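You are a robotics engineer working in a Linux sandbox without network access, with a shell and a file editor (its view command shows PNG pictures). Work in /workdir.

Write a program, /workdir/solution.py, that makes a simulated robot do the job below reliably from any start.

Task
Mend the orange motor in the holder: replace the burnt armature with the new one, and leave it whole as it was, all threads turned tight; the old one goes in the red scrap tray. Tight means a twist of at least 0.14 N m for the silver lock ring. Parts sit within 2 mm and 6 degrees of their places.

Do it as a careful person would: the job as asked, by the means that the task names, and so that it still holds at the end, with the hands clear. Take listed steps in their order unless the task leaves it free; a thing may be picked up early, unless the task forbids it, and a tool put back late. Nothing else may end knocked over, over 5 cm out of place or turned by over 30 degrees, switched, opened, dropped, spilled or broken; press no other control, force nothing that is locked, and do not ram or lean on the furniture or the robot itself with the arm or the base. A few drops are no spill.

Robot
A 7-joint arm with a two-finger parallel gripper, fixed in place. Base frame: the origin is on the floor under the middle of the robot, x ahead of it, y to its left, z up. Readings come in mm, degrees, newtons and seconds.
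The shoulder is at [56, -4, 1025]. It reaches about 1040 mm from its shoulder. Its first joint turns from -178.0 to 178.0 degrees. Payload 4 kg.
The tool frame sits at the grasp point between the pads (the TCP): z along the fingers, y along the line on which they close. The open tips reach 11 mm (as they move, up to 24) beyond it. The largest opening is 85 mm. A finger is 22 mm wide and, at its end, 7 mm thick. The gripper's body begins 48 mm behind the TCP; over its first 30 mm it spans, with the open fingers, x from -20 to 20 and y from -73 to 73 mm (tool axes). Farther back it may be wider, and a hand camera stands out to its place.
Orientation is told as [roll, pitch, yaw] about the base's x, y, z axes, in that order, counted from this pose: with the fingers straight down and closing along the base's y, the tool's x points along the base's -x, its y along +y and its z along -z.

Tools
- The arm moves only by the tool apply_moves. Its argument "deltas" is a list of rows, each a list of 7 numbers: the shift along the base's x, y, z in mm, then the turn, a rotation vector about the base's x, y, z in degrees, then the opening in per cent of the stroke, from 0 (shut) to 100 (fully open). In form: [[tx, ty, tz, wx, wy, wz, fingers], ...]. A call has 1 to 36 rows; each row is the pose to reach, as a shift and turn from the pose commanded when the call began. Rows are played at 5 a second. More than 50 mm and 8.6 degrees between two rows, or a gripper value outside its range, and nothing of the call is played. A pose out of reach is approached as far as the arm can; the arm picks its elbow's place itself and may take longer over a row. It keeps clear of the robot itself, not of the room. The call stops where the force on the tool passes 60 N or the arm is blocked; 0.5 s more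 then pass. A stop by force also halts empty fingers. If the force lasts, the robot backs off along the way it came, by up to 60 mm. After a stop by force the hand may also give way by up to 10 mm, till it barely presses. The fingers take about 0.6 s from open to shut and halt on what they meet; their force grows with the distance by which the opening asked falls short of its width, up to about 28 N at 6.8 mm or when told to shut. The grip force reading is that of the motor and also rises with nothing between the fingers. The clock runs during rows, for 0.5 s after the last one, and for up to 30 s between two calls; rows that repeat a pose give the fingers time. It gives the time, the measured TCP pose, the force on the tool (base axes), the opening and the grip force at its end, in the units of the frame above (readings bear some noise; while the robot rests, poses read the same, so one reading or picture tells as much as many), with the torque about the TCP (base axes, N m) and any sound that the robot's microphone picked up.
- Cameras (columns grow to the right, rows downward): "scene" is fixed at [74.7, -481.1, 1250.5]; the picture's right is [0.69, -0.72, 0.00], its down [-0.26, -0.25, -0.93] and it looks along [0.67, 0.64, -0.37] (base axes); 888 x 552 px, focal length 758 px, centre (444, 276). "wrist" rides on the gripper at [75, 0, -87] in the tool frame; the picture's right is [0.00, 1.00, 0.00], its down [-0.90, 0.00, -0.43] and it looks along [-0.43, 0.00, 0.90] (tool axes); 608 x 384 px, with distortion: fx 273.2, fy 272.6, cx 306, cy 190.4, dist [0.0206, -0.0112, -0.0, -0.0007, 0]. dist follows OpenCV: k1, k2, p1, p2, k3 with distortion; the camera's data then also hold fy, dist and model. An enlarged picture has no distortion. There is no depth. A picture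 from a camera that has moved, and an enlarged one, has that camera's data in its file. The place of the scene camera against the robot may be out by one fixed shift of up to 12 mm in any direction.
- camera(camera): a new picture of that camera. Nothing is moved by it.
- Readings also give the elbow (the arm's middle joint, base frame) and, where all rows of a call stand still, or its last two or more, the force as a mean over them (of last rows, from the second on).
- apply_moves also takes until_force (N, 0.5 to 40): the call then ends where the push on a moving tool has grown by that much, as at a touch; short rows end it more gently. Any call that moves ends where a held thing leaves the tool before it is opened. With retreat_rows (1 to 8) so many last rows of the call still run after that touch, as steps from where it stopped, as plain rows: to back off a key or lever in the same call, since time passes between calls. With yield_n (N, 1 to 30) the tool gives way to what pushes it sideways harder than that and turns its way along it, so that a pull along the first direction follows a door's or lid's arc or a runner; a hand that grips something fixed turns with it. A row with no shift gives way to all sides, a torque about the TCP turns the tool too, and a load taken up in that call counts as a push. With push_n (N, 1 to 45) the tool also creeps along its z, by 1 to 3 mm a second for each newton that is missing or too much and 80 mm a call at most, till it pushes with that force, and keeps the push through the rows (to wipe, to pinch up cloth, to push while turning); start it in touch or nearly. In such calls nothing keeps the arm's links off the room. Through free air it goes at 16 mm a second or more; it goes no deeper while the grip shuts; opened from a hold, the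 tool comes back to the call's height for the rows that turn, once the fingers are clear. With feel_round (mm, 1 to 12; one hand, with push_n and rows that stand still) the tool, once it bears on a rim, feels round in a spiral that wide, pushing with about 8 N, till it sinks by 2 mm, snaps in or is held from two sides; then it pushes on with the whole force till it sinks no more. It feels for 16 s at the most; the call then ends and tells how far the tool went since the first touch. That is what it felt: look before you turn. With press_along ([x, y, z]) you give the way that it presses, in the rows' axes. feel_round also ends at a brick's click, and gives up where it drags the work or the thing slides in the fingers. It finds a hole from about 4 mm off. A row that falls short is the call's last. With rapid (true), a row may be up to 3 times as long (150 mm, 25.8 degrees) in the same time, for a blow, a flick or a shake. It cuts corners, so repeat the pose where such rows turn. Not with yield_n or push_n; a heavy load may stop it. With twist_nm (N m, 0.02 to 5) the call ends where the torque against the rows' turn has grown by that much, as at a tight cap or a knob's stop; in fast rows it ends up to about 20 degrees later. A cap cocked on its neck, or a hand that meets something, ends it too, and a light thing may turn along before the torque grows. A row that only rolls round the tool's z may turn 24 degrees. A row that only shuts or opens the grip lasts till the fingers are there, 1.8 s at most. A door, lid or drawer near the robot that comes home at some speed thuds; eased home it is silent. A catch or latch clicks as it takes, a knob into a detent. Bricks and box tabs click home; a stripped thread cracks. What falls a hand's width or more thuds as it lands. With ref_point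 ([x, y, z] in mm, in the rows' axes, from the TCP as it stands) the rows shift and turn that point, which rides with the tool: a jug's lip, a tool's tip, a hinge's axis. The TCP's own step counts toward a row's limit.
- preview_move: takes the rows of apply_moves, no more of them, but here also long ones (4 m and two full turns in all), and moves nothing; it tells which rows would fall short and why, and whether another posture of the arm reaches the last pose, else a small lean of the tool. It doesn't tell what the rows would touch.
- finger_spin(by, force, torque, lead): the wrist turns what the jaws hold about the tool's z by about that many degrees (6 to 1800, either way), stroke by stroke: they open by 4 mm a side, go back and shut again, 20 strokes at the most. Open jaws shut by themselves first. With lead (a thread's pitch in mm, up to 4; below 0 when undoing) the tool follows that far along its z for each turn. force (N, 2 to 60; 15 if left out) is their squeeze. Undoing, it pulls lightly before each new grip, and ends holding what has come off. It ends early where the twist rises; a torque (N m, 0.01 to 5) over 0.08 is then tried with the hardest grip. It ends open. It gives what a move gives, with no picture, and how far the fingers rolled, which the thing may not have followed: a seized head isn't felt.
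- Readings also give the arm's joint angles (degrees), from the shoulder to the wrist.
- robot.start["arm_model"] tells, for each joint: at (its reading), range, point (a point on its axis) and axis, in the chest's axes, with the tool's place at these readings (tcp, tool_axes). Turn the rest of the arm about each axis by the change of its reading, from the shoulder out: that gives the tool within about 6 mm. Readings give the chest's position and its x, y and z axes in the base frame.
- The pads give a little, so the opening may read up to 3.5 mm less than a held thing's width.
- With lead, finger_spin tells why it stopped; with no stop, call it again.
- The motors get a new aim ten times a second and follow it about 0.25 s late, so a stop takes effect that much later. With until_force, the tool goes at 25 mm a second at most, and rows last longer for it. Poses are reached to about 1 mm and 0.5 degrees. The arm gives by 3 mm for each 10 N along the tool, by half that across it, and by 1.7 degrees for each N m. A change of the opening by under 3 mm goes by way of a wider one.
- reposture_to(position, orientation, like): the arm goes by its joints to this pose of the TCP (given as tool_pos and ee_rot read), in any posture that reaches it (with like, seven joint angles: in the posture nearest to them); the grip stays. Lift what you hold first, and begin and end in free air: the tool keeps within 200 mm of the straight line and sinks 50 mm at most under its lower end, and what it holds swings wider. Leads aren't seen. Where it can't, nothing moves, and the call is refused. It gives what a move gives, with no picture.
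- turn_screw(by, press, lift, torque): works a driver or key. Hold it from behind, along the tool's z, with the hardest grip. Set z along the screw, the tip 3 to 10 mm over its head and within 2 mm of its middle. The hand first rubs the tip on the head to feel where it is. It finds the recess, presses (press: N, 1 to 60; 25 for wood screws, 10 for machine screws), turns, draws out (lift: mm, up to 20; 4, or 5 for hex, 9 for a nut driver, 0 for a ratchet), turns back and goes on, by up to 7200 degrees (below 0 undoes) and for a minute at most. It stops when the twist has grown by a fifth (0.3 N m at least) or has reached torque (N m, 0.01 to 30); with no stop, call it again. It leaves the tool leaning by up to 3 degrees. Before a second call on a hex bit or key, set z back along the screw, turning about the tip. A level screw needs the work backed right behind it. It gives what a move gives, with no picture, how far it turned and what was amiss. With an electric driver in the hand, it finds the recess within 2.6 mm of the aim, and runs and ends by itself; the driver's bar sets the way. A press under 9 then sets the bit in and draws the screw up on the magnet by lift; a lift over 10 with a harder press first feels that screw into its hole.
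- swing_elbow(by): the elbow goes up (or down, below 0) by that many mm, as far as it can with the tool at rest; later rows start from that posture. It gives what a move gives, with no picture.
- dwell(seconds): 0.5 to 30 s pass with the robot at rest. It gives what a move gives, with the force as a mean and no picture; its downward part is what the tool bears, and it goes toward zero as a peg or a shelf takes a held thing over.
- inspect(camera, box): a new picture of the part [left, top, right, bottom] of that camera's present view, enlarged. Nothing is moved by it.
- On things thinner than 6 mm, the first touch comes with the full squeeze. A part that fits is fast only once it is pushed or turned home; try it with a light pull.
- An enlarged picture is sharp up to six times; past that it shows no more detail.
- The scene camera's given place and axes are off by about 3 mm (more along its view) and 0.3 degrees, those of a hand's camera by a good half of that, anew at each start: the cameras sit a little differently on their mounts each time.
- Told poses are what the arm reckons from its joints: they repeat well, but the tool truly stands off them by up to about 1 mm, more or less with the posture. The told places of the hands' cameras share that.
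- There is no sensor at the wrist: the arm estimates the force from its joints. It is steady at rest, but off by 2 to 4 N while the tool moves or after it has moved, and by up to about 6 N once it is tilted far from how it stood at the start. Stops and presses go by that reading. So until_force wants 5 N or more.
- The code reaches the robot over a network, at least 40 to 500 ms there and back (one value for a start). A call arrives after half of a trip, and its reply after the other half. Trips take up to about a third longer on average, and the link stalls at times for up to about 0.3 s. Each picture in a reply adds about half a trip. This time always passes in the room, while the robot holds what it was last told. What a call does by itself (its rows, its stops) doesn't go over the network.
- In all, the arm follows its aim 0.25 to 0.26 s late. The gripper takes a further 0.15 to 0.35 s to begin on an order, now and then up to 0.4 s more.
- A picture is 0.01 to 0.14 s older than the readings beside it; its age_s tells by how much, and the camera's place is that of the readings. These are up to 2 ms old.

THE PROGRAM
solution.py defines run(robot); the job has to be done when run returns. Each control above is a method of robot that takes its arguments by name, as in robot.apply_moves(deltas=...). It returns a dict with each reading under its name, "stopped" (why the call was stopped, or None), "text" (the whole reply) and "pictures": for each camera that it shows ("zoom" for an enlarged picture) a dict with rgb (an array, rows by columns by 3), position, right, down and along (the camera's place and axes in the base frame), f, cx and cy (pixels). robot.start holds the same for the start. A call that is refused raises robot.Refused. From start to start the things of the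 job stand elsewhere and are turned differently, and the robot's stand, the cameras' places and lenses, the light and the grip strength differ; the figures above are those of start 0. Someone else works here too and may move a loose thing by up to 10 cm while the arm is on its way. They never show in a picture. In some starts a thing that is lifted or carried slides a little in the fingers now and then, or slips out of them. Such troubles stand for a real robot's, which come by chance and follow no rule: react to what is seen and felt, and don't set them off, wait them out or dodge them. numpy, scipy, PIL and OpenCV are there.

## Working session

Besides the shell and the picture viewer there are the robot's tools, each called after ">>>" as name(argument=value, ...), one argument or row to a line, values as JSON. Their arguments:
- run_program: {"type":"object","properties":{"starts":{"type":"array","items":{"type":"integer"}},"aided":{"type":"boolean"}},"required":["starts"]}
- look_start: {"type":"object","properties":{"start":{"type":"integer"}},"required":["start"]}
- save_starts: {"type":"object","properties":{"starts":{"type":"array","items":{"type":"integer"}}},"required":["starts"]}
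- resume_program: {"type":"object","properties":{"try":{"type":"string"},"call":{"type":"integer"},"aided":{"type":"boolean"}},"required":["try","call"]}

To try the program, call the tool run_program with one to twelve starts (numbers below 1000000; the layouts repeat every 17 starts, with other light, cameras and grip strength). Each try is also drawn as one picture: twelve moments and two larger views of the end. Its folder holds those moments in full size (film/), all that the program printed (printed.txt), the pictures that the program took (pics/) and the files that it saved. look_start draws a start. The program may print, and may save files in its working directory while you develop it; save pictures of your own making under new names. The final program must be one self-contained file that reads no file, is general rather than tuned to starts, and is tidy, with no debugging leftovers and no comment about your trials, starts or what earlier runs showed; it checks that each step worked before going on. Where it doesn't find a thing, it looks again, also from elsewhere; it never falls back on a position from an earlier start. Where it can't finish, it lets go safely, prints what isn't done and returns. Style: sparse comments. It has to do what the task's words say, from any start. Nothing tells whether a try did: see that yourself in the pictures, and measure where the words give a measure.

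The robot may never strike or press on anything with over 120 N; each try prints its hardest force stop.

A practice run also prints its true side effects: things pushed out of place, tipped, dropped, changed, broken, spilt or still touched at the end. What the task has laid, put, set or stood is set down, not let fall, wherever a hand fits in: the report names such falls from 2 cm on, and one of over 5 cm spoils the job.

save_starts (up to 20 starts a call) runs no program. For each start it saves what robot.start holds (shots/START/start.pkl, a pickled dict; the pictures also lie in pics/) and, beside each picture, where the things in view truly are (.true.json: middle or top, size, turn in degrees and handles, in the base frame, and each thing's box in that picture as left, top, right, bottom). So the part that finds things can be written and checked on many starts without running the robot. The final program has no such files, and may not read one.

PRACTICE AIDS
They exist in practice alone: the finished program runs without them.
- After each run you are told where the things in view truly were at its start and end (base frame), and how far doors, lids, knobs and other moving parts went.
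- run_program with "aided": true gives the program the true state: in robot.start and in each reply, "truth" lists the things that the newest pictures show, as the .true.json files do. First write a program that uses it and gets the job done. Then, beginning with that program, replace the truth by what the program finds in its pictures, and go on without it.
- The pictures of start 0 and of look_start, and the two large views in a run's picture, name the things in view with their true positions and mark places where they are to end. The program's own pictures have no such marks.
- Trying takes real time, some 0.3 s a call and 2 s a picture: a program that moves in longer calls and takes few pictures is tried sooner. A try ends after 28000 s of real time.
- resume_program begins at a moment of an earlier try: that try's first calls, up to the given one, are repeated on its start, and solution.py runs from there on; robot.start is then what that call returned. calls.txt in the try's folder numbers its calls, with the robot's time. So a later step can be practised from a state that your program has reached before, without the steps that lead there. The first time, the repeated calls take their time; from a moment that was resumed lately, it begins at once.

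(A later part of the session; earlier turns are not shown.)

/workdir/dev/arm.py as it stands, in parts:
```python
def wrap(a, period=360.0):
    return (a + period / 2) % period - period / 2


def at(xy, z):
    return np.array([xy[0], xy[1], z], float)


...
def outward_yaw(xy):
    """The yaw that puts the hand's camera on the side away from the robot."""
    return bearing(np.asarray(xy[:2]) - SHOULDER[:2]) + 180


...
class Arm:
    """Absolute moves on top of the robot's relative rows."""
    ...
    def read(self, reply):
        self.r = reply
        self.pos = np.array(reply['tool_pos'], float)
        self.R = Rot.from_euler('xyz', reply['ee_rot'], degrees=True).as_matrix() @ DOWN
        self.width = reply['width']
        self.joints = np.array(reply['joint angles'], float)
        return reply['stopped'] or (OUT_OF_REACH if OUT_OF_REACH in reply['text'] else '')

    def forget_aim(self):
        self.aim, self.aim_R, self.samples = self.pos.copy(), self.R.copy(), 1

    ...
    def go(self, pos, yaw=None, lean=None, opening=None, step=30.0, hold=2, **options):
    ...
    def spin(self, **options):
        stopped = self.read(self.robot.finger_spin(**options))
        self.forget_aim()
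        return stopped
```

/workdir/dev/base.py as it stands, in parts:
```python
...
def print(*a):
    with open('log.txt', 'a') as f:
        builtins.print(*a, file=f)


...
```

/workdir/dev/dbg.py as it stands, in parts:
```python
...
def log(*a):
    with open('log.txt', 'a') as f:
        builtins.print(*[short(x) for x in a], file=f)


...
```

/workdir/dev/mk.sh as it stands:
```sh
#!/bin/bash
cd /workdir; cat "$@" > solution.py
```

```bash
cd /workdir; cp dev/solution_final_059.py solution.py; sed -e "s/'name': 'silver lock ring', //" -e "s/'size': \[44.0, 44.0, 10.0\], //" -e "s/, 'tilt': 0, 'foot_top_z'//" -e 's/ q=\[[^]]*\]//' runs/060_start504/log.txt | grep -v "apply_moves stroke\|apply_moves travel\|apply_moves rise" | cut -c1-230
```

```text
0 t=604.3 start  [None] pos=[680.1, 3.5, 858.4] rot=[0.0, 0.0, -159.3] F=[1.5, -0.1, 3.8] w=63.9 MOVED new armature [680.0, 5.0, 829.0] yaw -84.0 tilt 0 MOVED end bell [680.0, 5.0, 851.0] yaw -90.0 tilt 0 MOVED lock ring [680.0, 5
1 t=606.2 dwell  [None] pos=[680.2, 3.5, 858.6] rot=[0.0, 0.0, -159.3] F=[0.2, 0.4, 3.3] w=63.9 MOVED burnt armature [656.0, -220.0, 775.0] yaw 177.0 tilt 90
   == begin ring {'centre': [680.0, 5.0, 843.0], 'yaw': 7.0: [838.0, 848.0]} torque [-0.08, 0.12, -0.02]
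3 t=616.9 finger_spin stroke [None] pos=[680.5, 4.3, 857.5] rot=[-0.2, 0.1, 30.5] F=[0.5, 1.4, 1.3] w=64.9 !! fingers rolled: 170.0 | strokes: 2
   == stroke 0 ring {'centre': [680.0, 5.0, 843.0], 'yaw': -163.0: [838.0, 848.0]} torque [-0.21, 0.17, -0.16]
6 t=632.8 finger_spin stroke [None] pos=[680.3, 4.3, 858.0] rot=[-0.1, 0.1, 31.0] F=[1.0, -1.4, 2.0] w=64.9 !! fingers rolled: 170.0 | strokes: 2
   == stroke 1 ring {'centre': [680.0, 5.0, 842.0], 'yaw': 27.0: [837.0, 847.0]} torque [0.26, 0.24, -0.02]
9 t=648.7 finger_spin stroke [None] pos=[679.7, 4.1, 858.2] rot=[-0.1, -0.2, 30.6] F=[1.8, 1.3, 2.6] w=64.9 !! fingers rolled: 170.0 | strokes: 2
   == stroke 2 ring {'centre': [680.0, 5.0, 842.0], 'yaw': -143.0: [837.0, 847.0]} torque [-0.24, 0.27, -0.15]
12 t=664.8 finger_spin stroke [None] pos=[680.0, 4.2, 857.5] rot=[-0.3, -0.1, 30.7] F=[-0.8, 1.4, 3.4] w=64.9 !! fingers rolled: 170.0 | strokes: 2
   == stroke 3 ring {'centre': [680.0, 5.0, 841.0], 'yaw': 47.0: [836.0, 847.0]} torque [-0.32, -0.1, -0.07]
15 t=680.8 finger_spin stroke [None] pos=[679.9, 4.4, 857.9] rot=[-0.2, 0.0, 30.8] F=[0.8, 1.0, 2.4] w=64.9 !! fingers rolled: 170.0 | strokes: 2
   == stroke 4 ring {'centre': [680.0, 5.0, 841.0], 'yaw': -123.0: [836.0, 846.0]} torque [-0.04, 0.27, -0.18]
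18 t=696.7 finger_spin stroke [None] pos=[679.9, 4.1, 857.8] rot=[-0.1, 0.0, 30.6] F=[0.2, 0.5, 2.5] w=64.9 !! fingers rolled: 170.0 | strokes: 2
   == stroke 5 ring {'centre': [680.0, 5.0, 840.0], 'yaw': 67.0: [835.0, 846.0]} torque [-0.1, 0.12, -0.17]
21 t=718.5 finger_spin stroke [None] pos=[680.0, 3.9, 858.8] rot=[0.0, 0.0, 125.0] F=[0.8, -0.3, 2.1] w=64.9 !! fingers rolled: 69.0 | strokes: 3 | stopped: the twist at the wrist rose to the torque asked for
   == stroke 6 ring {'centre': [680.0, 5.0, 840.0], 'yaw': 4.0: [835.0, 845.0]} torque [0.01, 0.12, -0.08]
23 t=735.8 finger_spin stroke [None] pos=[679.2, 4.0, 858.2] rot=[0.1, 0.0, -171.6] F=[0.4, 0.0, 0.7] w=64.9 !! fingers rolled: 9.0 | strokes: 2 | stopped: the twist at the wrist rose to the torque asked for
   == stroke 7 ring {'centre': [680.0, 5.0, 840.0], 'yaw': 4.0: [835.0, 845.0]} torque [0.05, 0.11, -0.1]
24 t=739.0 apply_moves  [None] pos=[679.6, 3.5, 858.0] rot=[0.0, 0.2, 115.5] F=[0.2, 1.4, 0.6] w=64.9
25 t=741.3 apply_moves  [None] pos=[680.0, 3.5, 858.0] rot=[-0.1, 0.2, 115.5] F=[-2.4, 1.6, 2.3] w=43.9
   == gripped ring {'centre': [680.0, 5.0, 840.0], 'yaw': 4.0: [835.0, 845.0]} torque [-0.31, -0.4, -0.15]
26 t=742.7 apply_moves  [None] pos=[680.0, 3.5, 858.0] rot=[-0.1, 0.2, 113.7] F=[1.1, 0.6, 3.0] w=43.9
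   == turn 2.0 ring {'centre': [680.0, 5.0, 840.0], 'yaw': 2.0: [835.0, 845.0]} torque [-0.08, 0.37, -0.08]
27 t=744.1 apply_moves  [None] pos=[680.0, 3.5, 858.0] rot=[0.0, 0.2, 112.4] F=[-2.9, -0.6, 0.8] w=43.9
   == turn 4.0 ring {'centre': [680.0, 5.0, 840.0], 'yaw': 1.0: [835.0, 845.0]} torque [0.06, -0.27, 0.23]
28 t=745.5 apply_moves  [None] pos=[680.0, 3.5, 858.1] rot=[0.0, 0.2, 110.4] F=[0.4, 0.1, 0.2] w=43.9
   == turn 6.0 ring {'centre': [680.0, 5.0, 840.0], 'yaw': 1.0: [835.0, 845.0]} torque [-0.16, 0.16, 0.16]
29 t=746.8 apply_moves  [None] pos=[679.9, 3.6, 858.1] rot=[0.0, 0.2, 108.2] F=[0.3, 0.7, 3.1] w=43.9
   == turn 8.0 ring {'centre': [680.0, 5.0, 840.0], 'yaw': 1.0: [835.0, 845.0]} torque [-0.14, 0.08, 0.28]
30 t=748.2 apply_moves  [None] pos=[679.9, 3.5, 858.1] rot=[0.0, 0.2, 106.4] F=[-0.8, -0.9, 1.4] w=43.7
   == turn 10.0 ring {'centre': [680.0, 5.0, 840.0], 'yaw': 1.0: [835.0, 845.0]} torque [0.1, -0.03, 0.26]
31 t=749.5 apply_moves  [None] pos=[679.9, 3.5, 858.1] rot=[0.0, 0.2, 104.5] F=[0.9, 1.1, 1.7] w=43.9
   == turn 12.0 ring {'centre': [680.0, 5.0, 840.0], 'yaw': 1.0: [835.0, 845.0]} torque [-0.02, 0.29, 0.39]
32 t=750.9 apply_moves  [None] pos=[679.9, 3.4, 858.1] rot=[0.0, 0.2, 102.4] F=[-0.2, -1.7, 1.2] w=43.9
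   == turn 14.0 ring {'centre': [680.0, 5.0, 840.0], 'yaw': 1.0: [835.0, 845.0]} torque [0.2, 0.14, 0.43]
33 t=752.3 apply_moves  [None] pos=[679.9, 3.7, 858.1] rot=[0.0, 0.2, 100.3] F=[-0.1, 2.5, 1.9] w=43.9
   == turn 16.0 ring {'centre': [680.0, 5.0, 840.0], 'yaw': 1.0: [835.0, 845.0]} torque [-0.38, 0.09, 0.47]
34 t=754.4 apply_moves  [None] pos=[679.9, 3.7, 858.1] rot=[0.0, 0.2, 99.8] F=[0.5, 0.5, 1.1] w=63.9
36 t=772.2 finger_spin stroke [None] pos=[679.2, 3.9, 858.8] rot=[-0.2, -0.3, -167.6] F=[0.4, 1.6, 1.1] w=64.9 !! fingers rolled: 2.0 | strokes: 2 | stopped: the twist at the wrist rose to the torque asked for
   == extra 0.3 ring {'centre': [680.0, 5.0, 840.0], 'yaw': 4.0: [835.0, 845.0]} torque [-0.3, 0.11, 0.02]
38 t=787.1 finger_spin stroke [None] pos=[679.3, 4.0, 858.9] rot=[-0.1, 0.0, -174.1] F=[1.7, 0.9, 2.6] w=64.9 !! fingers rolled: 8.0 | strokes: 2 | stopped: the twist at the wrist rose to the torque asked for
   == extra 0.45 ring {'centre': [680.0, 5.0, 840.0], 'yaw': 5.0: [835.0, 845.0]} torque [-0.18, 0.33, -0.22]
40 t=799.8 finger_spin stroke [None] pos=[680.1, 3.1, 858.1] rot=[-0.1, 0.0, 50.6] F=[0.9, 1.9, -0.1] w=64.9 !! fingers rolled: 150.0 | strokes: 2
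   == extra 0.6 ring {'centre': [680.0, 5.0, 840.0], 'yaw': 1.0: [835.0, 845.0]} torque [-0.31, 0.17, -0.14]
41 t=802.7 apply_moves  [None] pos=[679.6, 3.2, 857.9] rot=[0.2, 0.0, 115.5] F=[-1.8, 2.0, 2.7] w=64.9
42 t=805.3 apply_moves  [None] pos=[680.1, 3.5, 858.1] rot=[0.0, 0.0, 115.5] F=[2.6, 3.5, 2.0] w=43.7
   == gripped ring {'centre': [680.0, 5.0, 840.0], 'yaw': 1.0: [835.0, 845.0]} torque [-0.41, 0.21, -0.07]
43 t=806.6 apply_moves  [None] pos=[680.2, 3.5, 858.1] rot=[0.1, 0.0, 117.5] F=[1.9, 1.1, 3.8] w=43.7
   == turn -2.0 ring {'centre': [680.0, 5.0, 840.0], 'yaw': 3.0: [835.0, 845.0]} torque [0.02, 0.05, -0.07]
44 t=807.9 apply_moves  [None] pos=[680.2, 3.5, 858.1] rot=[0.1, 0.0, 119.6] F=[2.5, 2.5, 1.5] w=43.7
   == turn -4.0 ring {'centre': [680.0, 5.0, 840.0], 'yaw': 5.0: [835.0, 845.0]} torque [-0.15, 0.14, -0.07]
45 t=809.3 apply_moves  [None] pos=[680.2, 3.5, 858.1] rot=[0.1, 0.0, 121.5] F=[1.1, 2.9, -0.3] w=43.7
   == turn -6.0 ring {'centre': [680.0, 5.0, 840.0], 'yaw': 7.0: [835.0, 845.0]} torque [-0.22, -0.2, 0.01]
46 t=810.6 apply_moves  [None] pos=[680.2, 3.5, 858.1] rot=[0.1, 0.0, 123.5] F=[3.7, 3.0, 3.1] w=43.7
   == turn -8.0 ring {'centre': [680.0, 5.0, 840.0], 'yaw': 9.0: [835.0, 845.0]} torque [-0.32, 0.15, -0.13]
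47 t=812.0 apply_moves  [None] pos=[680.2, 3.6, 858.1] rot=[0.1, 0.0, 125.6] F=[2.6, 2.2, 0.5] w=43.7
   == turn -10.0 ring {'centre': [680.0, 5.0, 840.0], 'yaw': 11.0: [835.0, 845.0]} torque [-0.14, 0.15, -0.07]
48 t=813.4 apply_moves  [None] pos=[680.2, 3.6, 858.1] rot=[0.2, 0.1, 127.5] F=[4.1, 2.3, 2.1] w=43.7
   == turn -12.0 ring {'centre': [680.0, 5.0, 840.0], 'yaw': 13.0: [835.0, 845.0]} torque [-0.16, 0.25, -0.18]
49 t=814.8 apply_moves  [None] pos=[680.2, 3.6, 858.2] rot=[0.2, 0.1, 129.8] F=[2.3, 1.4, 0.3] w=43.7
   == turn -14.0 ring {'centre': [680.0, 5.0, 840.0], 'yaw': 15.0: [835.0, 845.0]} torque [0.08, 0.08, -0.15]
50 t=816.2 apply_moves  [None] pos=[680.2, 3.6, 858.2] rot=[0.2, 0.1, 131.5] F=[3.0, 3.3, 1.2] w=43.7
   == turn -16.0 ring {'centre': [680.0, 5.0, 840.0], 'yaw': 17.0: [835.0, 845.0]} torque [-0.26, 0.11, -0.19]
51 t=817.5 apply_moves  [None] pos=[680.2, 3.6, 858.2] rot=[0.2, 0.1, 133.6] F=[4.0, 2.6, 2.0] w=43.7
   == turn -18.0 ring {'centre': [680.0, 5.0, 840.0], 'yaw': 19.0: [835.0, 845.0]} torque [-0.14, 0.15, -0.15]
52 t=818.9 apply_moves  [None] pos=[680.2, 3.7, 858.2] rot=[0.2, 0.1, 135.3] F=[2.6, 3.7, 0.9] w=43.7
   == turn -20.0 ring {'centre': [680.0, 5.0, 840.0], 'yaw': 21.0: [835.0, 845.0]} torque [-0.23, 0.13, -0.12]
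53 t=820.2 apply_moves  [None] pos=[680.2, 3.7, 858.2] rot=[0.3, 0.1, 137.4] F=[0.6, 4.3, 2.1] w=43.7
   == turn -22.0 ring {'centre': [680.0, 5.0, 840.0], 'yaw': 23.0: [835.0, 845.0]} torque [-0.33, -0.1, -0.05]
54 t=821.5 apply_moves  [None] pos=[680.2, 3.7, 858.2] rot=[0.3, 0.1, 139.6] F=[3.7, 4.7, 2.5] w=43.7
   == turn -24.0 ring {'centre': [680.0, 5.0, 840.0], 'yaw': 25.0: [835.0, 845.0]} torque [-0.38, 0.24, -0.16]
55 t=823.7 apply_moves  [None] pos=[679.6, 3.0, 858.2] rot=[0.1, 0.1, 139.6] F=[-0.9, 2.6, 2.1] w=63.9
59 t= inspect see_in_motor [lock ring]
   > fit_outline ['lock ring'] [[680.0, 3.67, 835.72], 0.43]
   > see_in_motor ['lock ring'] 1.05
DONE
```

```bash
cd /workdir; sed -n 60,158p dev/arm.py | grep -n "def \|raise" ; cat > dev/r4.py <<'E'


def run(robot):
    arm = Arm(robot)
    out = open('log.txt', 'w', buffering=1)
    state = {'yaw': None, 'total': 0.0}
    ring = lambda r: next(t for t in r['truth'] if t['name'] == 'silver lock ring' and 'centre' in t)
    c = np.array(ring(robot.camera(camera='scene'))['centre'])
    top = outward_yaw(c) + 20
    def note(tag):
        r = arm.r
        t = ring(r)
        if state['yaw'] is not None:
            state['total'] += wrap(state['yaw'] - t['yaw'])
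        state['yaw'] = t['yaw']
        print(tag, 'tot', state['total'], 'z', t['foot_top_z'][0], t['centre'][2], t['foot_top_z'][1], 'Tz', r['wrist_torque'][2], 'w', r['width'], r['stopped'] or '', file=out)
    def rows(rs, **k):
        arm.read(robot.apply_moves(deltas=rs, **k))
    def jaws(p):
        rows([[0, 0, 0, 0, 0, 0, p]] * 2)
    def roll(a, p):
        n = int(np.ceil(abs(a) / 22))
        rows([[0, 0, 0, 0, 0, -a * (k + 1) / n, p] for k in range(n)] + [[0, 0, 0, 0, 0, -a, p]])
    def fine(tag, steps):
        for a in steps:
            roll(a, 0)
            note(f'{tag} {a}')
    def goto(z, yaw, p=75):
        arm.forget_aim()
        arm.grip = p
        arm.go(at(c, z), yaw, 0.0, step=10.0)
    robot.camera(camera='scene')
    goto(930, top - 170)
    goto(858, top - 170)
    robot.camera(camera='scene')
    jaws(0)
    note('gripped')
    fine('P1', [-3] * 8 + [-15] * 8)
    fine('P2', [15] * 7 + [5] * 12)
    jaws(75); note('open'); jaws(0); note('shut')
    fine('P3', [-3] * 8)
    jaws(75)
    goto(859, top - 170)
    while state['total'] > -900:
        jaws(0); roll(-170, 0); note('undo'); jaws(75); roll(170, 75)
    for k in range(3):
        arm.spin(by=-170, force=40, lead=-1)
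        note('undo spin')
        if 'come off' in (arm.r['stopped'] or ''):
            break
        goto(859, top - 170)
    goto(880, top - 20, 0)
    arm.go(at(c, 850), step=1.5, hold=0, until_force=6)
    note('touch')
    jaws(70); state['total'] = 0.0; note('placed')
    goto(858, top)
    arm.spin(by=170, force=40, lead=1, torque=0.3)
    note('first')
    goto(858, top)
    for k in range(5):
        jaws(0); roll(170, 0); note('do'); jaws(75); roll(-170, 75)
    jaws(0)
    fine('P5', [10] * 18)
    jaws(75); note('open'); jaws(0); note('shut')
    fine('P6', [-3] * 8)
    jaws(75)
    raise RuntimeError('experiment over')
E
dev/mk.sh dev/head.py dev/arm.py dev/r4.py; python3 -c "import solution"; grep -n "def go" -A32 dev/arm.py; grep -n "def read" -A14 dev/arm.py; grep -n "def forget_aim" -A8 dev/arm.py
```

```text
3:    def read(self, reply):
11:    def forget_aim(self):
15:    def yaw(self):
19:    def lean(self):
22:    def rows(self, poses):
30:    def play(self, poses, settled=False, **options):
47:    def turn_to(self, yaw, pos):
53:    def path(self, pos, yaw, lean, step, most_turn):
62:    def can_reach(self, over, pos, yaw, lean):
66:    def go(self, pos, yaw=None, lean=None, opening=None, step=30.0, hold=2, **options):
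78:    def jaws(self, opening):
82:    def raise_elbow(self):
85:    def untwist(self):
95:    def spin(self, **options):
125:    def go(self, pos, yaw=None, lean=None, opening=None, step=30.0, hold=2, **options):
126-        if opening is not None:
127-            self.grip = float(np.clip(opening / 0.85, 0, 100))
128-        poses, angle = self.path(pos, yaw, lean, step, 7.5)
129-        n, batch = len(poses), 22 if angle > 165 else 36 - hold
130-        for k in range(0, n, batch):
131-            last = k + batch >= n
132-            stopped = self.play(poses[k:k + batch] + poses[-1:] * (hold * last), last and hold > 0, **options)
133-            if stopped:
134-                break
135-        return stopped
136-
137-    def jaws(self, opening):
138-        self.grip = float(np.clip(opening / 0.85, 0, 100))
139-        return self.play([(self.aim, self.aim_R)] * 3)
140-
141-    def raise_elbow(self):
142-        self.read(self.robot.swing_elbow(by=300))
143-
144-    def untwist(self):
145-        """Turns the camera outward and takes up the plain posture, elbow on top, in which no joint is near its end."""
146-        yaw = outward_yaw(self.pos)
147-        plain = np.array([wrap(yaw - 180), 10, 0, 100, 0, 50, 0])
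148-        if np.abs(self.joints - plain)[::2].max() > 50:
149-            orientation = Rot.from_matrix(posture(yaw, 25.0) @ DOWN).as_euler('xyz', degrees=True)
150-            with suppress(self.robot.Refused):
151-                self.read(self.robot.reposture_to(position=self.pos.tolist(), orientation=orientation.tolist(), like=plain.tolist()))
152-            self.forget_aim()
153-
154-    def spin(self, **options):
155-        stopped = self.read(self.robot.finger_spin(**options))
156-        self.forget_aim()
157-        return stopped
62:    def read(self, reply):
63-        self.r = reply
64-        self.pos = np.array(reply['tool_pos'], float)
65-        self.R = Rot.from_euler('xyz', reply['ee_rot'], degrees=True).as_matrix() @ DOWN
66-        self.width = reply['width']
67-        self.joints = np.array(reply['joint angles'], float)
68-        return reply['stopped'] or (OUT_OF_REACH if OUT_OF_REACH in reply['text'] else '')
69-
70-    def forget_aim(self):
71-        self.aim, self.aim_R, self.samples = self.pos.copy(), self.R.copy(), 1
72-
73-    @property
74-    def yaw(self):
75-        return np.degrees(np.arctan2(-self.aim_R[0, 1], self.aim_R[1, 1]))
76-
70:    def forget_aim(self):
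71-        self.aim, self.aim_R, self.samples = self.pos.copy(), self.R.copy(), 1
72-
73-    @property
74-    def yaw(self):
75-        return np.degrees(np.arctan2(-self.aim_R[0, 1], self.aim_R[1, 1]))
76-
77-    @property
78-    def lean(self):
```

>>> run_program(
  starts=[11,14,12,0],
  aided=true,
)

```text
start 11: the program crashed; ended at 243 s after 136 calls; force stops 0; side effects: none; picture: runs/061_start11/film.png
truly, at the start (base frame, mm): new armature middle [731.0, -75.0, 802.0], turned -83.0 degrees; blue end bell middle [680.0, 5.0, 851.0], turned -90.0 degrees; silver lock ring middle [680.0, 5.0, 840.0], turned -90.0 degrees; red scrap tray top [660.0, -230.0, 764.0], turned -93.0 degrees; beech block middle [731.0, -75.0, 770.0], turned -75.0 degrees
truly, at the end (base frame, mm): new armature middle [731.0, -75.0, 802.0], turned -83.0 degrees; blue end bell middle [680.0, 5.0, 851.0], turned -90.0 degrees; silver lock ring middle [680.0, 5.0, 840.0], turned -64.0 degrees; burnt armature middle [680.0, 5.0, 829.0], turned -90.0 degrees; red scrap tray top [660.0, -230.0, 764.0], turned -93.0 degrees; beech block middle [731.0, -75.0, 770.0], turned -75.0 degrees; insulating tape middle [845.0, -90.0, 769.0], turned 90.0 degrees; red scrap tray middle [660.0, -230.0, 772.0], turned -93.0 degrees; servo extension lead middle [959.0, 123.0, 761.0]; flat parts box lid middle [993.0, -66.0, 773.0], turned to -0.0 degrees (shut 0.0, open 170.0); flat parts box middle [993.0, -66.0, 765.0], turned 114.0 degrees; corner zip bag middle [945.0, 185.0, 761.0], turned 90.0 degrees; fan bag middle [993.0, -15.0, 762.0], turned 90.0 degrees; silver can motor middle [997.0, 80.0, 767.0], turned -10.0 degrees; purple speed controller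 middle [1006.0, 34.0, 765.0], turned 62.0 degrees; small red plug middle [991.0, -94.0, 762.0], turned 105.0 degrees
truly, parts that move: flat parts box lid turns from 0 (shut) to 170 (open) degrees: -0 at the start, -0 to -0 on the way, -0 at the end
Traceback (most recent call last):
  File "solution.py", line 262, in run
    raise RuntimeError('experiment over')
RuntimeError: experiment over

start 14: the program crashed; ended at 236 s after 136 calls; force stops 0; side effects: none; picture: runs/061_start14/film.png
truly, at the start (base frame, mm): new armature middle [663.0, -37.0, 802.0], turned -69.0 degrees; blue end bell middle [580.0, 5.0, 851.0], turned -90.0 degrees; silver lock ring middle [580.0, 5.0, 840.0], turned -90.0 degrees; red scrap tray top [560.0, -230.0, 764.0], turned -93.0 degrees; motor leaflet middle [583.0, 374.0, 893.0], turned -93.0 degrees
truly, at the end (base frame, mm): new armature middle [663.0, -37.0, 802.0], turned -69.0 degrees; blue end bell middle [580.0, 5.0, 851.0], turned -91.0 degrees; silver lock ring middle [580.0, 5.0, 840.0], turned -55.0 degrees; burnt armature middle [580.0, 5.0, 829.0], turned -90.0 degrees; red scrap tray top [560.0, -230.0, 764.0], turned -93.0 degrees; beech block middle [663.0, -37.0, 770.0], turned -61.0 degrees; insulating tape middle [745.0, -90.0, 769.0], turned 90.0 degrees; red scrap tray middle [560.0, -230.0, 772.0], turned -93.0 degrees; servo extension lead middle [859.0, 123.0, 761.0]; flat parts box lid middle [893.0, -66.0, 773.0], turned to -0.0 degrees (shut 0.0, open 170.0); flat parts box middle [893.0, -66.0, 765.0], turned 114.0 degrees; corner zip bag middle [845.0, 185.0, 761.0], turned 90.0 degrees; fan bag middle [893.0, -15.0, 762.0], turned 90.0 degrees; silver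 can motor middle [897.0, 80.0, 767.0], turned -10.0 degrees; small red plug middle [891.0, -94.0, 762.0], turned 105.0 degrees; purple speed controller middle [906.0, 34.0, 765.0], turned 62.0 degrees
truly, parts that move: flat parts box lid turns from 0 (shut) to 170 (open) degrees: -0 at the start, -0 to -0 on the way, -0 at the end
Traceback (most recent call last):
  File "solution.py", line 262, in run
    raise RuntimeError('experiment over')
RuntimeError: experiment over

start 12: the program crashed; ended at 251 s after 136 calls; force stops 0; side effects: none; picture: runs/061_start12/film.png
truly, at the start (base frame, mm): new armature middle [571.0, -64.0, 802.0], turned -123.0 degrees; blue end bell middle [630.0, 5.0, 851.0], turned -90.0 degrees; silver lock ring middle [630.0, 5.0, 840.0], turned -90.0 degrees; red scrap tray top [610.0, -230.0, 764.0], turned -93.0 degrees; beech block middle [571.0, -64.0, 770.0], turned -115.0 degrees; red scrap tray middle [610.0, -230.0, 772.0], turned -93.0 degrees; insulating tape middle [795.0, -90.0, 769.0], turned 90.0 degrees
truly, at the end (base frame, mm): new armature middle [571.0, -64.0, 802.0], turned -123.0 degrees; blue end bell middle [630.0, 5.0, 851.0], turned -90.0 degrees; silver lock ring middle [630.0, 5.0, 840.0], turned 49.0 degrees; burnt armature middle [630.0, 5.0, 829.0], turned -90.0 degrees; red scrap tray top [610.0, -230.0, 764.0], turned -93.0 degrees; beech block middle [571.0, -64.0, 770.0], turned -115.0 degrees; insulating tape middle [795.0, -90.0, 769.0], turned 90.0 degrees; red scrap tray middle [610.0, -230.0, 772.0], turned -93.0 degrees; servo extension lead middle [909.0, 123.0, 761.0]; flat parts box lid middle [943.0, -66.0, 773.0], turned to -0.0 degrees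 (shut 0.0, open 170.0); flat parts box middle [943.0, -66.0, 765.0], turned 114.0 degrees; fan bag middle [943.0, -15.0, 762.0], turned 90.0 degrees; corner zip bag middle [895.0, 185.0, 761.0], turned 90.0 degrees; silver can motor middle [947.0, 80.0, 767.0], turned -10.0 degrees; small red plug middle [941.0, -94.0, 762.0], turned 105.0 degrees; purple speed controller middle [956.0, 34.0, 765.0], turned 62.0 degrees
truly, parts that move: flat parts box lid turns from 0 (shut) to 170 (open) degrees: -0 at the start, -0 to -0 on the way, -0 at the end
Traceback (most recent call last):
  File "solution.py", line 262, in run
    raise RuntimeError('experiment over')
RuntimeError: experiment over

start 0: the program crashed; ended at 245 s after 136 calls; force stops 0; side effects: none; picture: runs/061_start0/film.png
truly, at the start (base frame, mm): new armature middle [665.0, 44.0, 802.0], turned -102.0 degrees; blue end bell middle [730.0, 105.0, 851.0], turned -90.0 degrees; silver lock ring middle [730.0, 105.0, 840.0], turned -90.0 degrees; red scrap tray top [710.0, -130.0, 764.0], turned -93.0 degrees; beech block middle [665.0, 44.0, 770.0], turned -94.0 degrees; red scrap tray middle [710.0, -130.0, 772.0], turned -93.0 degrees
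truly, at the end (base frame, mm): new armature middle [665.0, 44.0, 802.0], turned -102.0 degrees; blue end bell middle [730.0, 105.0, 851.0], turned -90.0 degrees; silver lock ring middle [730.0, 105.0, 840.0], turned -64.0 degrees; burnt armature middle [730.0, 105.0, 829.0], turned -90.0 degrees; red scrap tray top [710.0, -130.0, 764.0], turned -93.0 degrees; beech block middle [665.0, 44.0, 770.0], turned -94.0 degrees; insulating tape middle [895.0, 10.0, 769.0], turned 90.0 degrees; red scrap tray middle [710.0, -130.0, 772.0], turned -93.0 degrees; servo extension lead middle [1009.0, 223.0, 761.0]; motor leaflet middle [741.0, 425.0, 893.0], turned -88.0 degrees; flat parts box lid middle [1043.0, 34.0, 773.0], turned to -0.0 degrees (shut 0.0, open 170.0); flat parts box middle [1043.0, 34.0, 765.0], turned 114.0 degrees; corner zip bag middle [995.0, 285.0, 761.0], turned 90.0 degrees; fan bag middle [1043.0, 85.0, 762.0], turned 90.0 degrees; silver can motor middle [1047.0, 180.0, 767.0], turned -10.0 degrees; purple speed controller middle [1056.0, 134.0, 765.0], turned 62.0 degrees
truly, parts that move: flat parts box lid turns from 0 (shut) to 170 (open) degrees: -0 at the start, -0 to -0 on the way, -0 at the end
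Traceback (most recent call last):
  File "solution.py", line 262, in run
    raise RuntimeError('experiment over')
RuntimeError: experiment over
```

```bash
cd /workdir; cp dev/solution_final_059.py solution.py; paste runs/061_start{11,14}/log.txt | cut -c1-200 | sed -e 's/\.0//g' -e 's/ w [0-9.]*//g' | column -t -s$'\t'; cat runs/061_start11/printed.txt | tail -5
```

```text
  File "solution.py", line 262, in run
    raise RuntimeError('experiment over')
RuntimeError: experiment overbash: column: command not found
```

```bash
cd /workdir; python3 - <<'E'
import re
L=[[re.sub(r'\.0\b','',re.sub(r' w [0-9.]+','',l.strip())).replace('tot ','').replace('z ','').replace('T','')[:44] for l in open(f'runs/061_start{s}/log.txt')] for s in (11,14,12,0)]
for r in zip(*L): print(' | '.join(x.ljust(33) for x in r))
E
```

```text
gripped 0 835 840 845 0.17        | gripped 0 835 840 845 0.02        | gripped 0 835 840 845 0.09        | gripped 0 835 840 845 0.42       
P1 -3 -2 835 840 845 -0.27        | P1 -3 0 835 840 845 -0.31         | P1 -3 -3 835 840 845 -0.24        | P1 -3 -3 835 840 845 0.03        
P1 -3 -5 835 840 845 -0.13        | P1 -3 -1 835 840 845 -0.22        | P1 -3 -6 835 840 845 -0.13        | P1 -3 -5 835 840 845 0.12        
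P1 -3 -9 835 840 845 -0.15        | P1 -3 -3 835 840 845 -0.16        | P1 -3 -9 835 840 845 -0.18        | P1 -3 -9 835 840 845 -0.07       
P1 -3 -12 835 840 845 -0.05       | P1 -3 -6 835 840 845 -0.22        | P1 -3 -10 835 840 845 -0.19       | P1 -3 -11 835 840 845 -0.14      
P1 -3 -15 835 840 845 -0.08       | P1 -3 -9 835 840 845 -0.21        | P1 -3 -10 835 840 845 -0.19       | P1 -3 -15 835 840 845 -0.12      
P1 -3 -18 835 840 845 0.1         | P1 -3 -12 835 840 845 -0.15       | P1 -3 -10 835 840 845 -0.13       | P1 -3 -18 835 840 845 0.05       
P1 -3 -21 835 840 845 0.06        | P1 -3 -15 835 840 845 -0.16       | P1 -3 -10 835 840 845 -0.2        | P1 -3 -21 835 840 845 0.03       
P1 -3 -23 835 840 845 -0.03       | P1 -3 -18 835 840 845 -0.09       | P1 -3 -10 835 840 845 -0.14       | P1 -3 -24 835 840 845 0.15       
P1 -15 -39 835 840 846 -0.07      | P1 -15 -33 835 840 846 0.01       | P1 -15 -10 835 840 845 -0.1       | P1 -15 -39 835 840 846 -0.04     
P1 -15 -54 835 840 846 0.08       | P1 -15 -48 835 840 846 -0.02      | P1 -15 -10 835 840 845 -0.07      | P1 -15 -54 835 840 846 -0.07     
P1 -15 -69 835 840 846 0.13       | P1 -15 -63 835 840 846 0.02       | P1 -15 -10 835 840 845 -0.1       | P1 -15 -69 835 840 846 -0.09     
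P1 -15 -84 835 841 846 0.03       | P1 -15 -78 835 841 846 -0.04      | P1 -15 -10 835 840 845 -0.08      | P1 -15 -84 835 841 846 0.11      
P1 -15 -98 835 841 846 -0.13      | P1 -15 -93 835 841 846 0.03       | P1 -15 -10 835 840 845 0.02       | P1 -15 -99 835 841 846 0.22      
P1 -15 -113 836 841 846 0.08      | P1 -15 -108 835 841 846 0         | P1 -15 -10 835 840 845 0.04       | P1 -15 -114 835 841 846 0.15     
P1 -15 -128 836 841 846 0.11      | P1 -15 -123 836 841 846 -0.05     | P1 -15 -10 835 840 845 0.03       | P1 -15 -129 836 841 846 0.2      
P1 -15 -144 836 841 846 -0.11     | P1 -15 -138 836 841 846 -0.05     | P1 -15 -10 835 840 845 0.02       | P1 -15 -144 836 841 846 0        
P2 15 -128 836 841 846 0.13       | P2 15 -123 836 841 846 -0.05      | P2 15 0 835 840 845 0.25          | P2 15 -129 836 841 846 0         
P2 15 -113 835 841 846 -0.09      | P2 15 -108 835 841 846 -0.07      | P2 15 0 835 840 845 0.18          | P2 15 -114 835 841 846 0.15      
P2 15 -98 835 841 846 -0.01       | P2 15 -93 835 841 846 0.14        | P2 15 0 835 840 845 0.12          | P2 15 -99 835 841 846 0.04       
P2 15 -83 835 841 846 0.06        | P2 15 -78 835 841 846 0           | P2 15 0 835 840 845 0.28          | P2 15 -84 835 841 846 -0.03      
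P2 15 -68 835 840 846 0.03        | P2 15 -63 835 840 846 -0.09       | P2 15 0 835 840 845 0.04          | P2 15 -69 835 840 846 0.02       
P2 15 -53 835 840 846 0.24        | P2 15 -48 835 840 846 -0.03       | P2 15 0 835 840 845 0.21          | P2 15 -54 835 840 846 0.16       
P2 15 -38 835 840 846 0.22        | P2 15 -33 835 840 846 0           | P2 15 0 835 840 845 0.2           | P2 15 -39 835 840 846 0.11       
P2 5 -34 835 840 845 0.15         | P2 5 -28 835 840 845 0.07         | P2 5 0 835 840 845 0.37           | P2 5 -34 835 840 846 0.18        
P2 5 -29 835 840 845 0            | P2 5 -23 835 840 845 0.06         | P2 5 0 835 840 845 0.23           | P2 5 -29 835 840 846 -0.01       
P2 5 -24 835 840 845 0.06         | P2 5 -18 835 840 845 0.01         | P2 5 0 835 840 845 0.34           | P2 5 -24 835 840 845 0.09        
P2 5 -19 835 840 845 0.01         | P2 5 -13 835 840 845 0.13         | P2 5 0 835 840 845 0.24           | P2 5 -19 835 840 845 0.29        
P2 5 -14 835 840 845 0.27         | P2 5 -9 835 840 845 0.28          | P2 5 0 835 840 845 0.32           | P2 5 -14 835 840 845 0.34        
P2 5 -9 835 840 845 0.06          | P2 5 -3 835 840 845 0.28          | P2 5 0 835 840 845 0.11           | P2 5 -10 835 840 845 0.39        
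P2 5 -4 835 840 845 0.21          | P2 5 0 835 840 845 0.31           | P2 5 0 835 840 845 0.2            | P2 5 -5 835 840 845 0.25         
P2 5 0 835 840 845 0.41           | P2 5 0 835 840 845 0.3            | P2 5 0 835 840 845 0.19           | P2 5 0 835 840 845 0.09          
P2 5 0 835 840 845 0.19           | P2 5 0 835 840 845 0.17           | P2 5 0 835 840 845 0.33           | P2 5 0 835 840 845 0.3           
P2 5 0 835 840 845 0.44           | P2 5 0 835 840 845 0.28           | P2 5 0 835 840 845 0.33           | P2 5 0 835 840 845 0.45          
P2 5 0 835 840 845 0.38           | P2 5 0 835 840 845 0.21           | P2 5 0 835 840 845 0.37           | P2 5 0 835 840 845 0.36          
P2 5 0 835 840 845 0.42           | P2 5 0 835 840 845 0.18           | P2 5 0 835 840 845 0.19           | P2 5 0 835 840 845 0.42          
open 0 835 840 845 0.11           | open 0 835 840 845 -0.15          | open 0 835 840 845 -0.12          | open 0 835 840 845 0.22          
shut 0 835 840 845 0.06           | shut 0 835 840 845 -0.07          | shut 0 835 840 845 -0.11          | shut 0 835 840 845 0.06          
P3 -3 -3 835 840 845 -0.12        | P3 -3 -3 835 840 845 -0.31        | P3 -3 -3 835 840 845 -0.32        | P3 -3 -3 835 840 845 -0.1        
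P3 -3 -5 835 840 845 -0.03        | P3 -3 -5 835 840 845 -0.29        | P3 -3 -6 835 840 845 -0.36        | P3 -3 -6 835 840 845 -0.32       
P3 -3 -9 835 840 845 -0.08        | P3 -3 -8 835 840 845 -0.35        | P3 -3 -9 835 840 845 -0.31        | P3 -3 -9 835 840 845 -0.04       
P3 -3 -12 835 840 845 -0.09       | P3 -3 -11 835 840 845 -0.2        | P3 -3 -12 835 840 845 -0.3        | P3 -3 -12 835 840 845 -0.03      
P3 -3 -15 835 840 845 -0.14       | P3 -3 -14 835 840 845 -0.2        | P3 -3 -15 835 840 845 -0.06       | P3 -3 -14 835 840 845 -0.06      
P3 -3 -18 835 840 845 0.01        | P3 -3 -17 835 840 845 -0.18       | P3 -3 -18 835 840 845 -0.14       | P3 -3 -18 835 840 845 0.02       
P3 -3 -21 835 840 845 -0.02       | P3 -3 -20 835 840 845 0.1         | P3 -3 -21 835 840 845 -0.11       | P3 -3 -20 835 840 845 -0.08      
P3 -3 -24 835 840 845 -0.03       | P3 -3 -23 835 840 845 -0.17       | P3 -3 -24 835 840 845 -0.13       | P3 -3 -23 835 840 845 0.03       
undo -194 836 841 846 -0.09       | undo -193 836 841 846 0.11        | undo -194 836 841 846 -0.09       | undo -194 836 841 846 -0.15      
undo -364 836 841 846 0.08        | undo -363 836 841 846 0.05        | undo -365 836 841 846 0.02        | undo -364 836 841 846 0.01       
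undo -534 837 842 847 0.1         | undo -534 837 842 847 0.02        | undo -535 837 842 847 -0.05       | undo -535 837 842 847 0.1        
undo -704 837 842 847 0.09        | undo -704 837 842 847 0           | undo -705 837 842 847 -0.03       | undo -706 837 842 847 0.23       
undo -874 838 843 848 0.09        | undo -874 838 843 848 0.02        | undo -876 838 843 848 -0.1        | undo -876 838 843 848 -0.01      
undo -1044 838 843 848 0.06       | undo -1045 838 843 848 0.04       | undo -1046 838 843 848 -0.05      | undo -1046 838 843 848 -0.03     
undo spin -1214 843 848 854 0.05 it has come | undo spin -1214 843 849 854 -0.07 it has com | undo spin -1216 844 849 855 0.07 it has come | undo spin -1216 844 849 854 -0.22 it has com
touch -1195 838 843 848 -0.02 stopped in row | touch -1194 838 843 848 0.13 stopped in row  | touch -1197 848 854 860 -0.08 stopped in row | touch -1196 852 858 863 0.06 stopped in row 
placed 0 838 843 848 -0.03        | placed 0 838 843 848 0.16         | placed 2 838 843 848 -0.1         | placed 1 838 843 848 0.03        
first 170 838 843 848 -0.01       | first 169 838 843 848 0.01        | first 171 838 843 848 -0.06       | first 171 838 843 848 0.11       
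do 340 837 842 847 -0.05          | do 339 837 842 847 0.04           | do 341 837 842 847 -0.23          | do 341 837 842 847 0.26          
do 510 837 842 847 -0.02          | do 509 837 842 847 0.07           | do 512 837 842 847 0.02           | do 512 837 842 847 0.05          
do 681 836 841 847 -0.02          | do 679 836 841 847 0.09           | do 682 836 841 847 -0.05          | do 682 836 841 847 0.17          
do 851 836 841 846 0.06           | do 848 836 841 846 -0.01          | do 852 836 841 846 0.05           | do 852 836 841 846 0.23          
do 1021 835 840 846 -0.06         | do 1018 835 840 846 -0.02         | do 1023 835 840 846 0.05          | do 1023 835 840 846 -0.02        
P5 10 1031 835 840 846 0.07       | P5 10 1029 835 840 846 -0.04      | P5 10 1032 835 840 846 -0.2       | P5 10 1033 835 840 846 -0.02     
P5 10 1041 835 840 846 0.08       | P5 10 1039 835 840 846 -0.05      | P5 10 1042 835 840 846 -0.08      | P5 10 1042 835 840 846 -0.07     
P5 10 1051 835 840 845 0.08       | P5 10 1049 835 840 845 -0.01      | P5 10 1052 835 840 846 -0.11      | P5 10 1053 835 840 845 0.16      
P5 10 1061 835 840 845 0.1        | P5 10 1058 835 840 845 -0.01      | P5 10 1062 835 840 845 0.09       | P5 10 1063 835 840 845 0.09      
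P5 10 1071 835 840 845 -0.01      | P5 10 1068 835 840 845 0.06       | P5 10 1072 835 840 845 0.16       | P5 10 1072 835 840 845 0.14      
P5 10 1081 835 840 845 -0.15      | P5 10 1078 835 840 845 0.02       | P5 10 1082 835 840 845 0.04       | P5 10 1082 835 840 845 0.04      
P5 10 1091 835 840 845 0.05       | P5 10 1088 835 840 845 0.09       | P5 10 1082 835 840 845 0.21       | P5 10 1093 835 840 845 -0.02     
P5 10 1101 835 840 845 -0.12      | P5 10 1098 835 840 845 -0.03      | P5 10 1082 835 840 845 0.22       | P5 10 1103 835 840 845 0.16      
P5 10 1111 835 840 845 -0.02      | P5 10 1108 835 840 845 -0.06      | P5 10 1082 835 840 845 0.23       | P5 10 1113 835 840 845 0.07      
P5 10 1121 835 840 845 0.14       | P5 10 1118 835 840 845 0.05       | P5 10 1082 835 840 845 0.11       | P5 10 1123 835 840 845 0.11      
P5 10 1131 835 840 845 0.01       | P5 10 1128 835 840 845 0.07       | P5 10 1082 835 840 845 0.44       | P5 10 1133 835 840 845 -0.02     
P5 10 1141 835 840 845 -0.09      | P5 10 1138 835 840 845 -0.15      | P5 10 1082 835 840 845 0.31       | P5 10 1143 835 840 845 0.19      
P5 10 1151 835 840 845 0          | P5 10 1148 835 840 845 0.05       | P5 10 1082 835 840 845 0.21       | P5 10 1153 835 840 845 0.11      
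P5 10 1161 835 840 845 0.25       | P5 10 1158 835 840 845 0.05       | P5 10 1082 835 840 845 0.2        | P5 10 1163 835 840 845 0.09      
P5 10 1170 835 840 845 0.15       | P5 10 1167 835 840 845 0.06       | P5 10 1082 835 840 845 0.13       | P5 10 1172 835 840 845 0.21      
P5 10 1178 835 840 845 0.36       | P5 10 1174 835 840 845 0.19       | P5 10 1082 835 840 845 0.3        | P5 10 1181 835 840 845 0.34      
P5 10 1184 835 840 845 0.26       | P5 10 1176 835 840 845 0.2        | P5 10 1082 835 840 845 0.36       | P5 10 1186 835 840 845 0.5       
P5 10 1185 835 840 845 0.23       | P5 10 1178 835 840 845 0.18       | P5 10 1082 835 840 845 0.11       | P5 10 1187 835 840 845 0.48      
open 1185 835 840 845 0.06        | open 1179 835 840 845 0.01        | open 1082 835 840 845 -0.04       | open 1187 835 840 845 -0.02      
shut 1185 835 840 845 0.11        | shut 1179 835 840 845 0.16        | shut 1082 835 840 845 -0.01       | shut 1187 835 840 845 -0.28      
P6 -3 1185 835 840 845 -0.25      | P6 -3 1178 835 840 845 -0.18      | P6 -3 1079 835 840 845 -0.22      | P6 -3 1186 835 840 845 -0.29     
P6 -3 1185 835 840 845 -0.36      | P6 -3 1177 835 840 845 -0.2       | P6 -3 1076 835 840 845 -0.34      | P6 -3 1186 835 840 845 -0.02     
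P6 -3 1184 835 840 845 -0.45      | P6 -3 1174 835 840 845 -0.25      | P6 -3 1073 835 840 845 -0.36      | P6 -3 1185 835 840 845 -0.34     
P6 -3 1181 835 840 845 -0.01      | P6 -3 1171 835 840 845 -0.15      | P6 -3 1070 835 840 845 -0.27      | P6 -3 1182 835 840 845 -0.3      
P6 -3 1178 835 840 845 -0.11      | P6 -3 1168 835 840 845 0.01       | P6 -3 1068 835 840 845 -0.25      | P6 -3 1179 835 840 845 -0.35     
P6 -3 1175 835 840 845 -0.23      | P6 -3 1165 835 840 845 -0.03      | P6 -3 1064 835 840 845 -0.23      | P6 -3 1176 835 840 845 -0.34     
P6 -3 1172 835 840 845 -0.13      | P6 -3 1162 835 840 845 -0.03      | P6 -3 1061 835 840 845 -0.12      | P6 -3 1173 835 840 845 -0.2      
P6 -3 1169 835 840 845 -0.09      | P6 -3 1159 835 840 845 -0.28      | P6 -3 1058 835 840 845 -0.13      | P6 -3 1170 835 840 845 -0.27     
```

```bash
cd /workdir; python3 - <<'E'
s=open('dev/r4.py').read()
head=s[:s.index("    robot.camera(camera='scene')\n    goto(930")]
head=head.replace("c = np.array(ring(robot.camera(camera='scene'))['centre'])","c = np.array([680.0, 3.6, 0.0]); robot.camera(camera='scene')")
body='''    arm.read(robot.dwell(seconds=0.5))
    note('placed')
    arm.forget_aim()
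    arm.spin(by=170, force=40, lead=1, torque=0.3)
    note('first')
    goto(858, top)
    for k in range(5):
        jaws(0); roll(170, 0); note('do'); jaws(75); roll(-170, 75)
    jaws(0)
    fine('A', [5] * 15)
    if state['total'] > 1090:
        fine('N', [20] * 3 + [5] * 8)
    jaws(75); note('open'); jaws(0); note('shut')
    fine('B', [-3] * 12)
    fine('C', [3] * 14)
    jaws(75)
    goto(858, top)
    arm.spin(by=60, force=40, lead=1, torque=0.3)
    note('spin')
    jaws(0); note('shut')
    fine('D', [3] * 3)
    jaws(75); note('open'); jaws(0); note('shut')
    fine('E', [-3] * 12)
    jaws(75)
    raise RuntimeError('experiment over')
'''
open('dev/r5.py','w').write(head+body)
E
dev/mk.sh dev/head.py dev/arm.py dev/r5.py; python3 -c "import solution"
```

```text
(no output)
```

>>> resume_program(
  try="058_start504",
  call=274,
  aided=true,
)

```text
start 504: the program crashed; ended at 769 s after 91 calls; force stops 0; side effects: none; picture: runs/062_start504/film.png
truly, at the start (base frame, mm): new armature middle [731.0, -76.0, 802.0], turned -83.0 degrees; blue end bell middle [680.0, 5.0, 851.0], turned -90.0 degrees; silver lock ring middle [680.0, 5.0, 840.0], turned -90.0 degrees; red scrap tray top [660.0, -230.0, 764.0], turned -93.0 degrees; red scrap tray middle [660.0, -230.0, 772.0], turned -93.0 degrees; beech block middle [731.0, -76.0, 770.0], turned -75.0 degrees
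truly, at the end (base frame, mm): new armature middle [680.0, 5.0, 829.0], turned -84.0 degrees; blue end bell middle [680.0, 5.0, 851.0], turned -90.0 degrees; silver lock ring middle [680.0, 5.0, 840.0], turned 37.0 degrees; burnt armature middle [656.0, -220.0, 775.0], turned 177.0 degrees; red scrap tray top [660.0, -230.0, 764.0], turned -93.0 degrees; beech block middle [731.0, -75.0, 770.0], turned -75.0 degrees; insulating tape middle [845.0, -90.0, 769.0], turned 90.0 degrees; red scrap tray middle [660.0, -230.0, 772.0], turned -93.0 degrees; servo extension lead middle [959.0, 123.0, 761.0]; flat parts box lid middle [993.0, -67.0, 773.0], turned to -0.0 degrees (shut 0.0, open 170.0); flat parts box middle [993.0, -66.0, 765.0], turned 114.0 degrees; corner zip bag middle [945.0, 185.0, 761.0], turned 90.0 degrees; fan bag middle [993.0, -15.0, 762.0], turned 90.0 degrees; silver can motor middle [997.0, 80.0, 767.0], turned -10.0 degrees; purple speed controller middle [1006.0, 34.0, 765.0], turned 62.0 degrees; small red plug middle [991.0, -94.0, 762.0], turned 105.0 degrees
truly, parts that move: flat parts box lid turns from 0 (shut) to 170 (open) degrees: -0 at the start, -0 to -0 on the way, -0 at the end
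Traceback (most recent call last):
  File "solution.py", line 251, in run
    raise RuntimeError('experiment over')
RuntimeError: experiment over
```

```bash
cd /workdir; cp dev/solution_final_059.py solution.py; sed -e 's/\.0\b//g' -e 's/ w [0-9.]*//' -e 's/tot //' -e 's/ z [0-9]* [0-9]* / /' runs/062_start504/log.txt | cut -c1-40 | paste - - - 
```

```text
placed 0 848 Tz -0.02 	first 170 848 Tz -0.11 	do 340 847 Tz -0.17 
do 510 847 Tz -0.12 	do 680 847 Tz -0.1 	do 850 846 Tz -0.27 
do 1020 846 Tz 0.01 	A 5 1025 846 Tz -0.17 	A 5 1030 846 Tz 0.01 
A 5 1035 846 Tz -0.17 	A 5 1040 846 Tz -0.11 	A 5 1045 846 Tz -0.1 
A 5 1050 846 Tz -0.07 	A 5 1055 845 Tz -0.14 	A 5 1060 845 Tz -0.08 
A 5 1065 845 Tz -0.1 	A 5 1070 845 Tz -0.21 	A 5 1075 845 Tz -0.1 
A 5 1080 845 Tz -0.24 	A 5 1085 845 Tz -0.02 	A 5 1086 845 Tz 0.5 
A 5 1086 845 Tz 0.26 	open 1086 845 Tz -0.03 	shut 1086 845 Tz -0.22 
B -3 1083 845 Tz -0.09 	B -3 1080 845 Tz -0.09 	B -3 1077 845 Tz -0.24 
B -3 1074 845 Tz -0.13 	B -3 1071 845 Tz -0.18 	B -3 1069 845 Tz 0 
B -3 1065 845 Tz -0.15 	B -3 1063 845 Tz -0.18 	B -3 1059 845 Tz -0.08 
B -3 1057 845 Tz -0.26 	B -3 1053 845 Tz -0.25 	B -3 1050 845 Tz -0.14 
C 3 1053 845 Tz -0.09 	C 3 1056 845 Tz -0.08 	C 3 1059 845 Tz -0.06 
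C 3 1062 845 Tz -0.06 	C 3 1065 845 Tz -0.1 	C 3 1068 845 Tz -0.06 
C 3 1071 845 Tz -0.18 	C 3 1074 845 Tz -0.12 	C 3 1077 845 Tz -0.03 
C 3 1080 845 Tz -0.18 	C 3 1083 845 Tz -0.07 	C 3 1086 845 Tz 0.04 
C 3 1086 845 Tz 0.47 	C 3 1086 845 Tz 0.37 	spin 1083 845 Tz -0.13 the twist at the 
shut 1083 845 Tz -0.13 	D 3 1086 845 Tz -0.1 	D 3 1086 845 Tz 0.33 
D 3 1086 845 Tz 0.37 	open 1086 845 Tz -0.06 	shut 1086 845 Tz -0.02 
E -3 1083 845 Tz 0.02 	E -3 1080 845 Tz -0.08 	E -3 1077 845 Tz -0.21 
E -3 1074 845 Tz -0.13 	E -3 1071 845 Tz -0.23 	E -3 1068 845 Tz -0.24 
E -3 1065 845 Tz -0.12 	E -3 1062 845 Tz -0.11 	E -3 1059 845 Tz -0.12 
E -3 1056 845 Tz 0.02 	E -3 1053 845 Tz -0.06 	E -3 1050 845 Tz -0.01 
```

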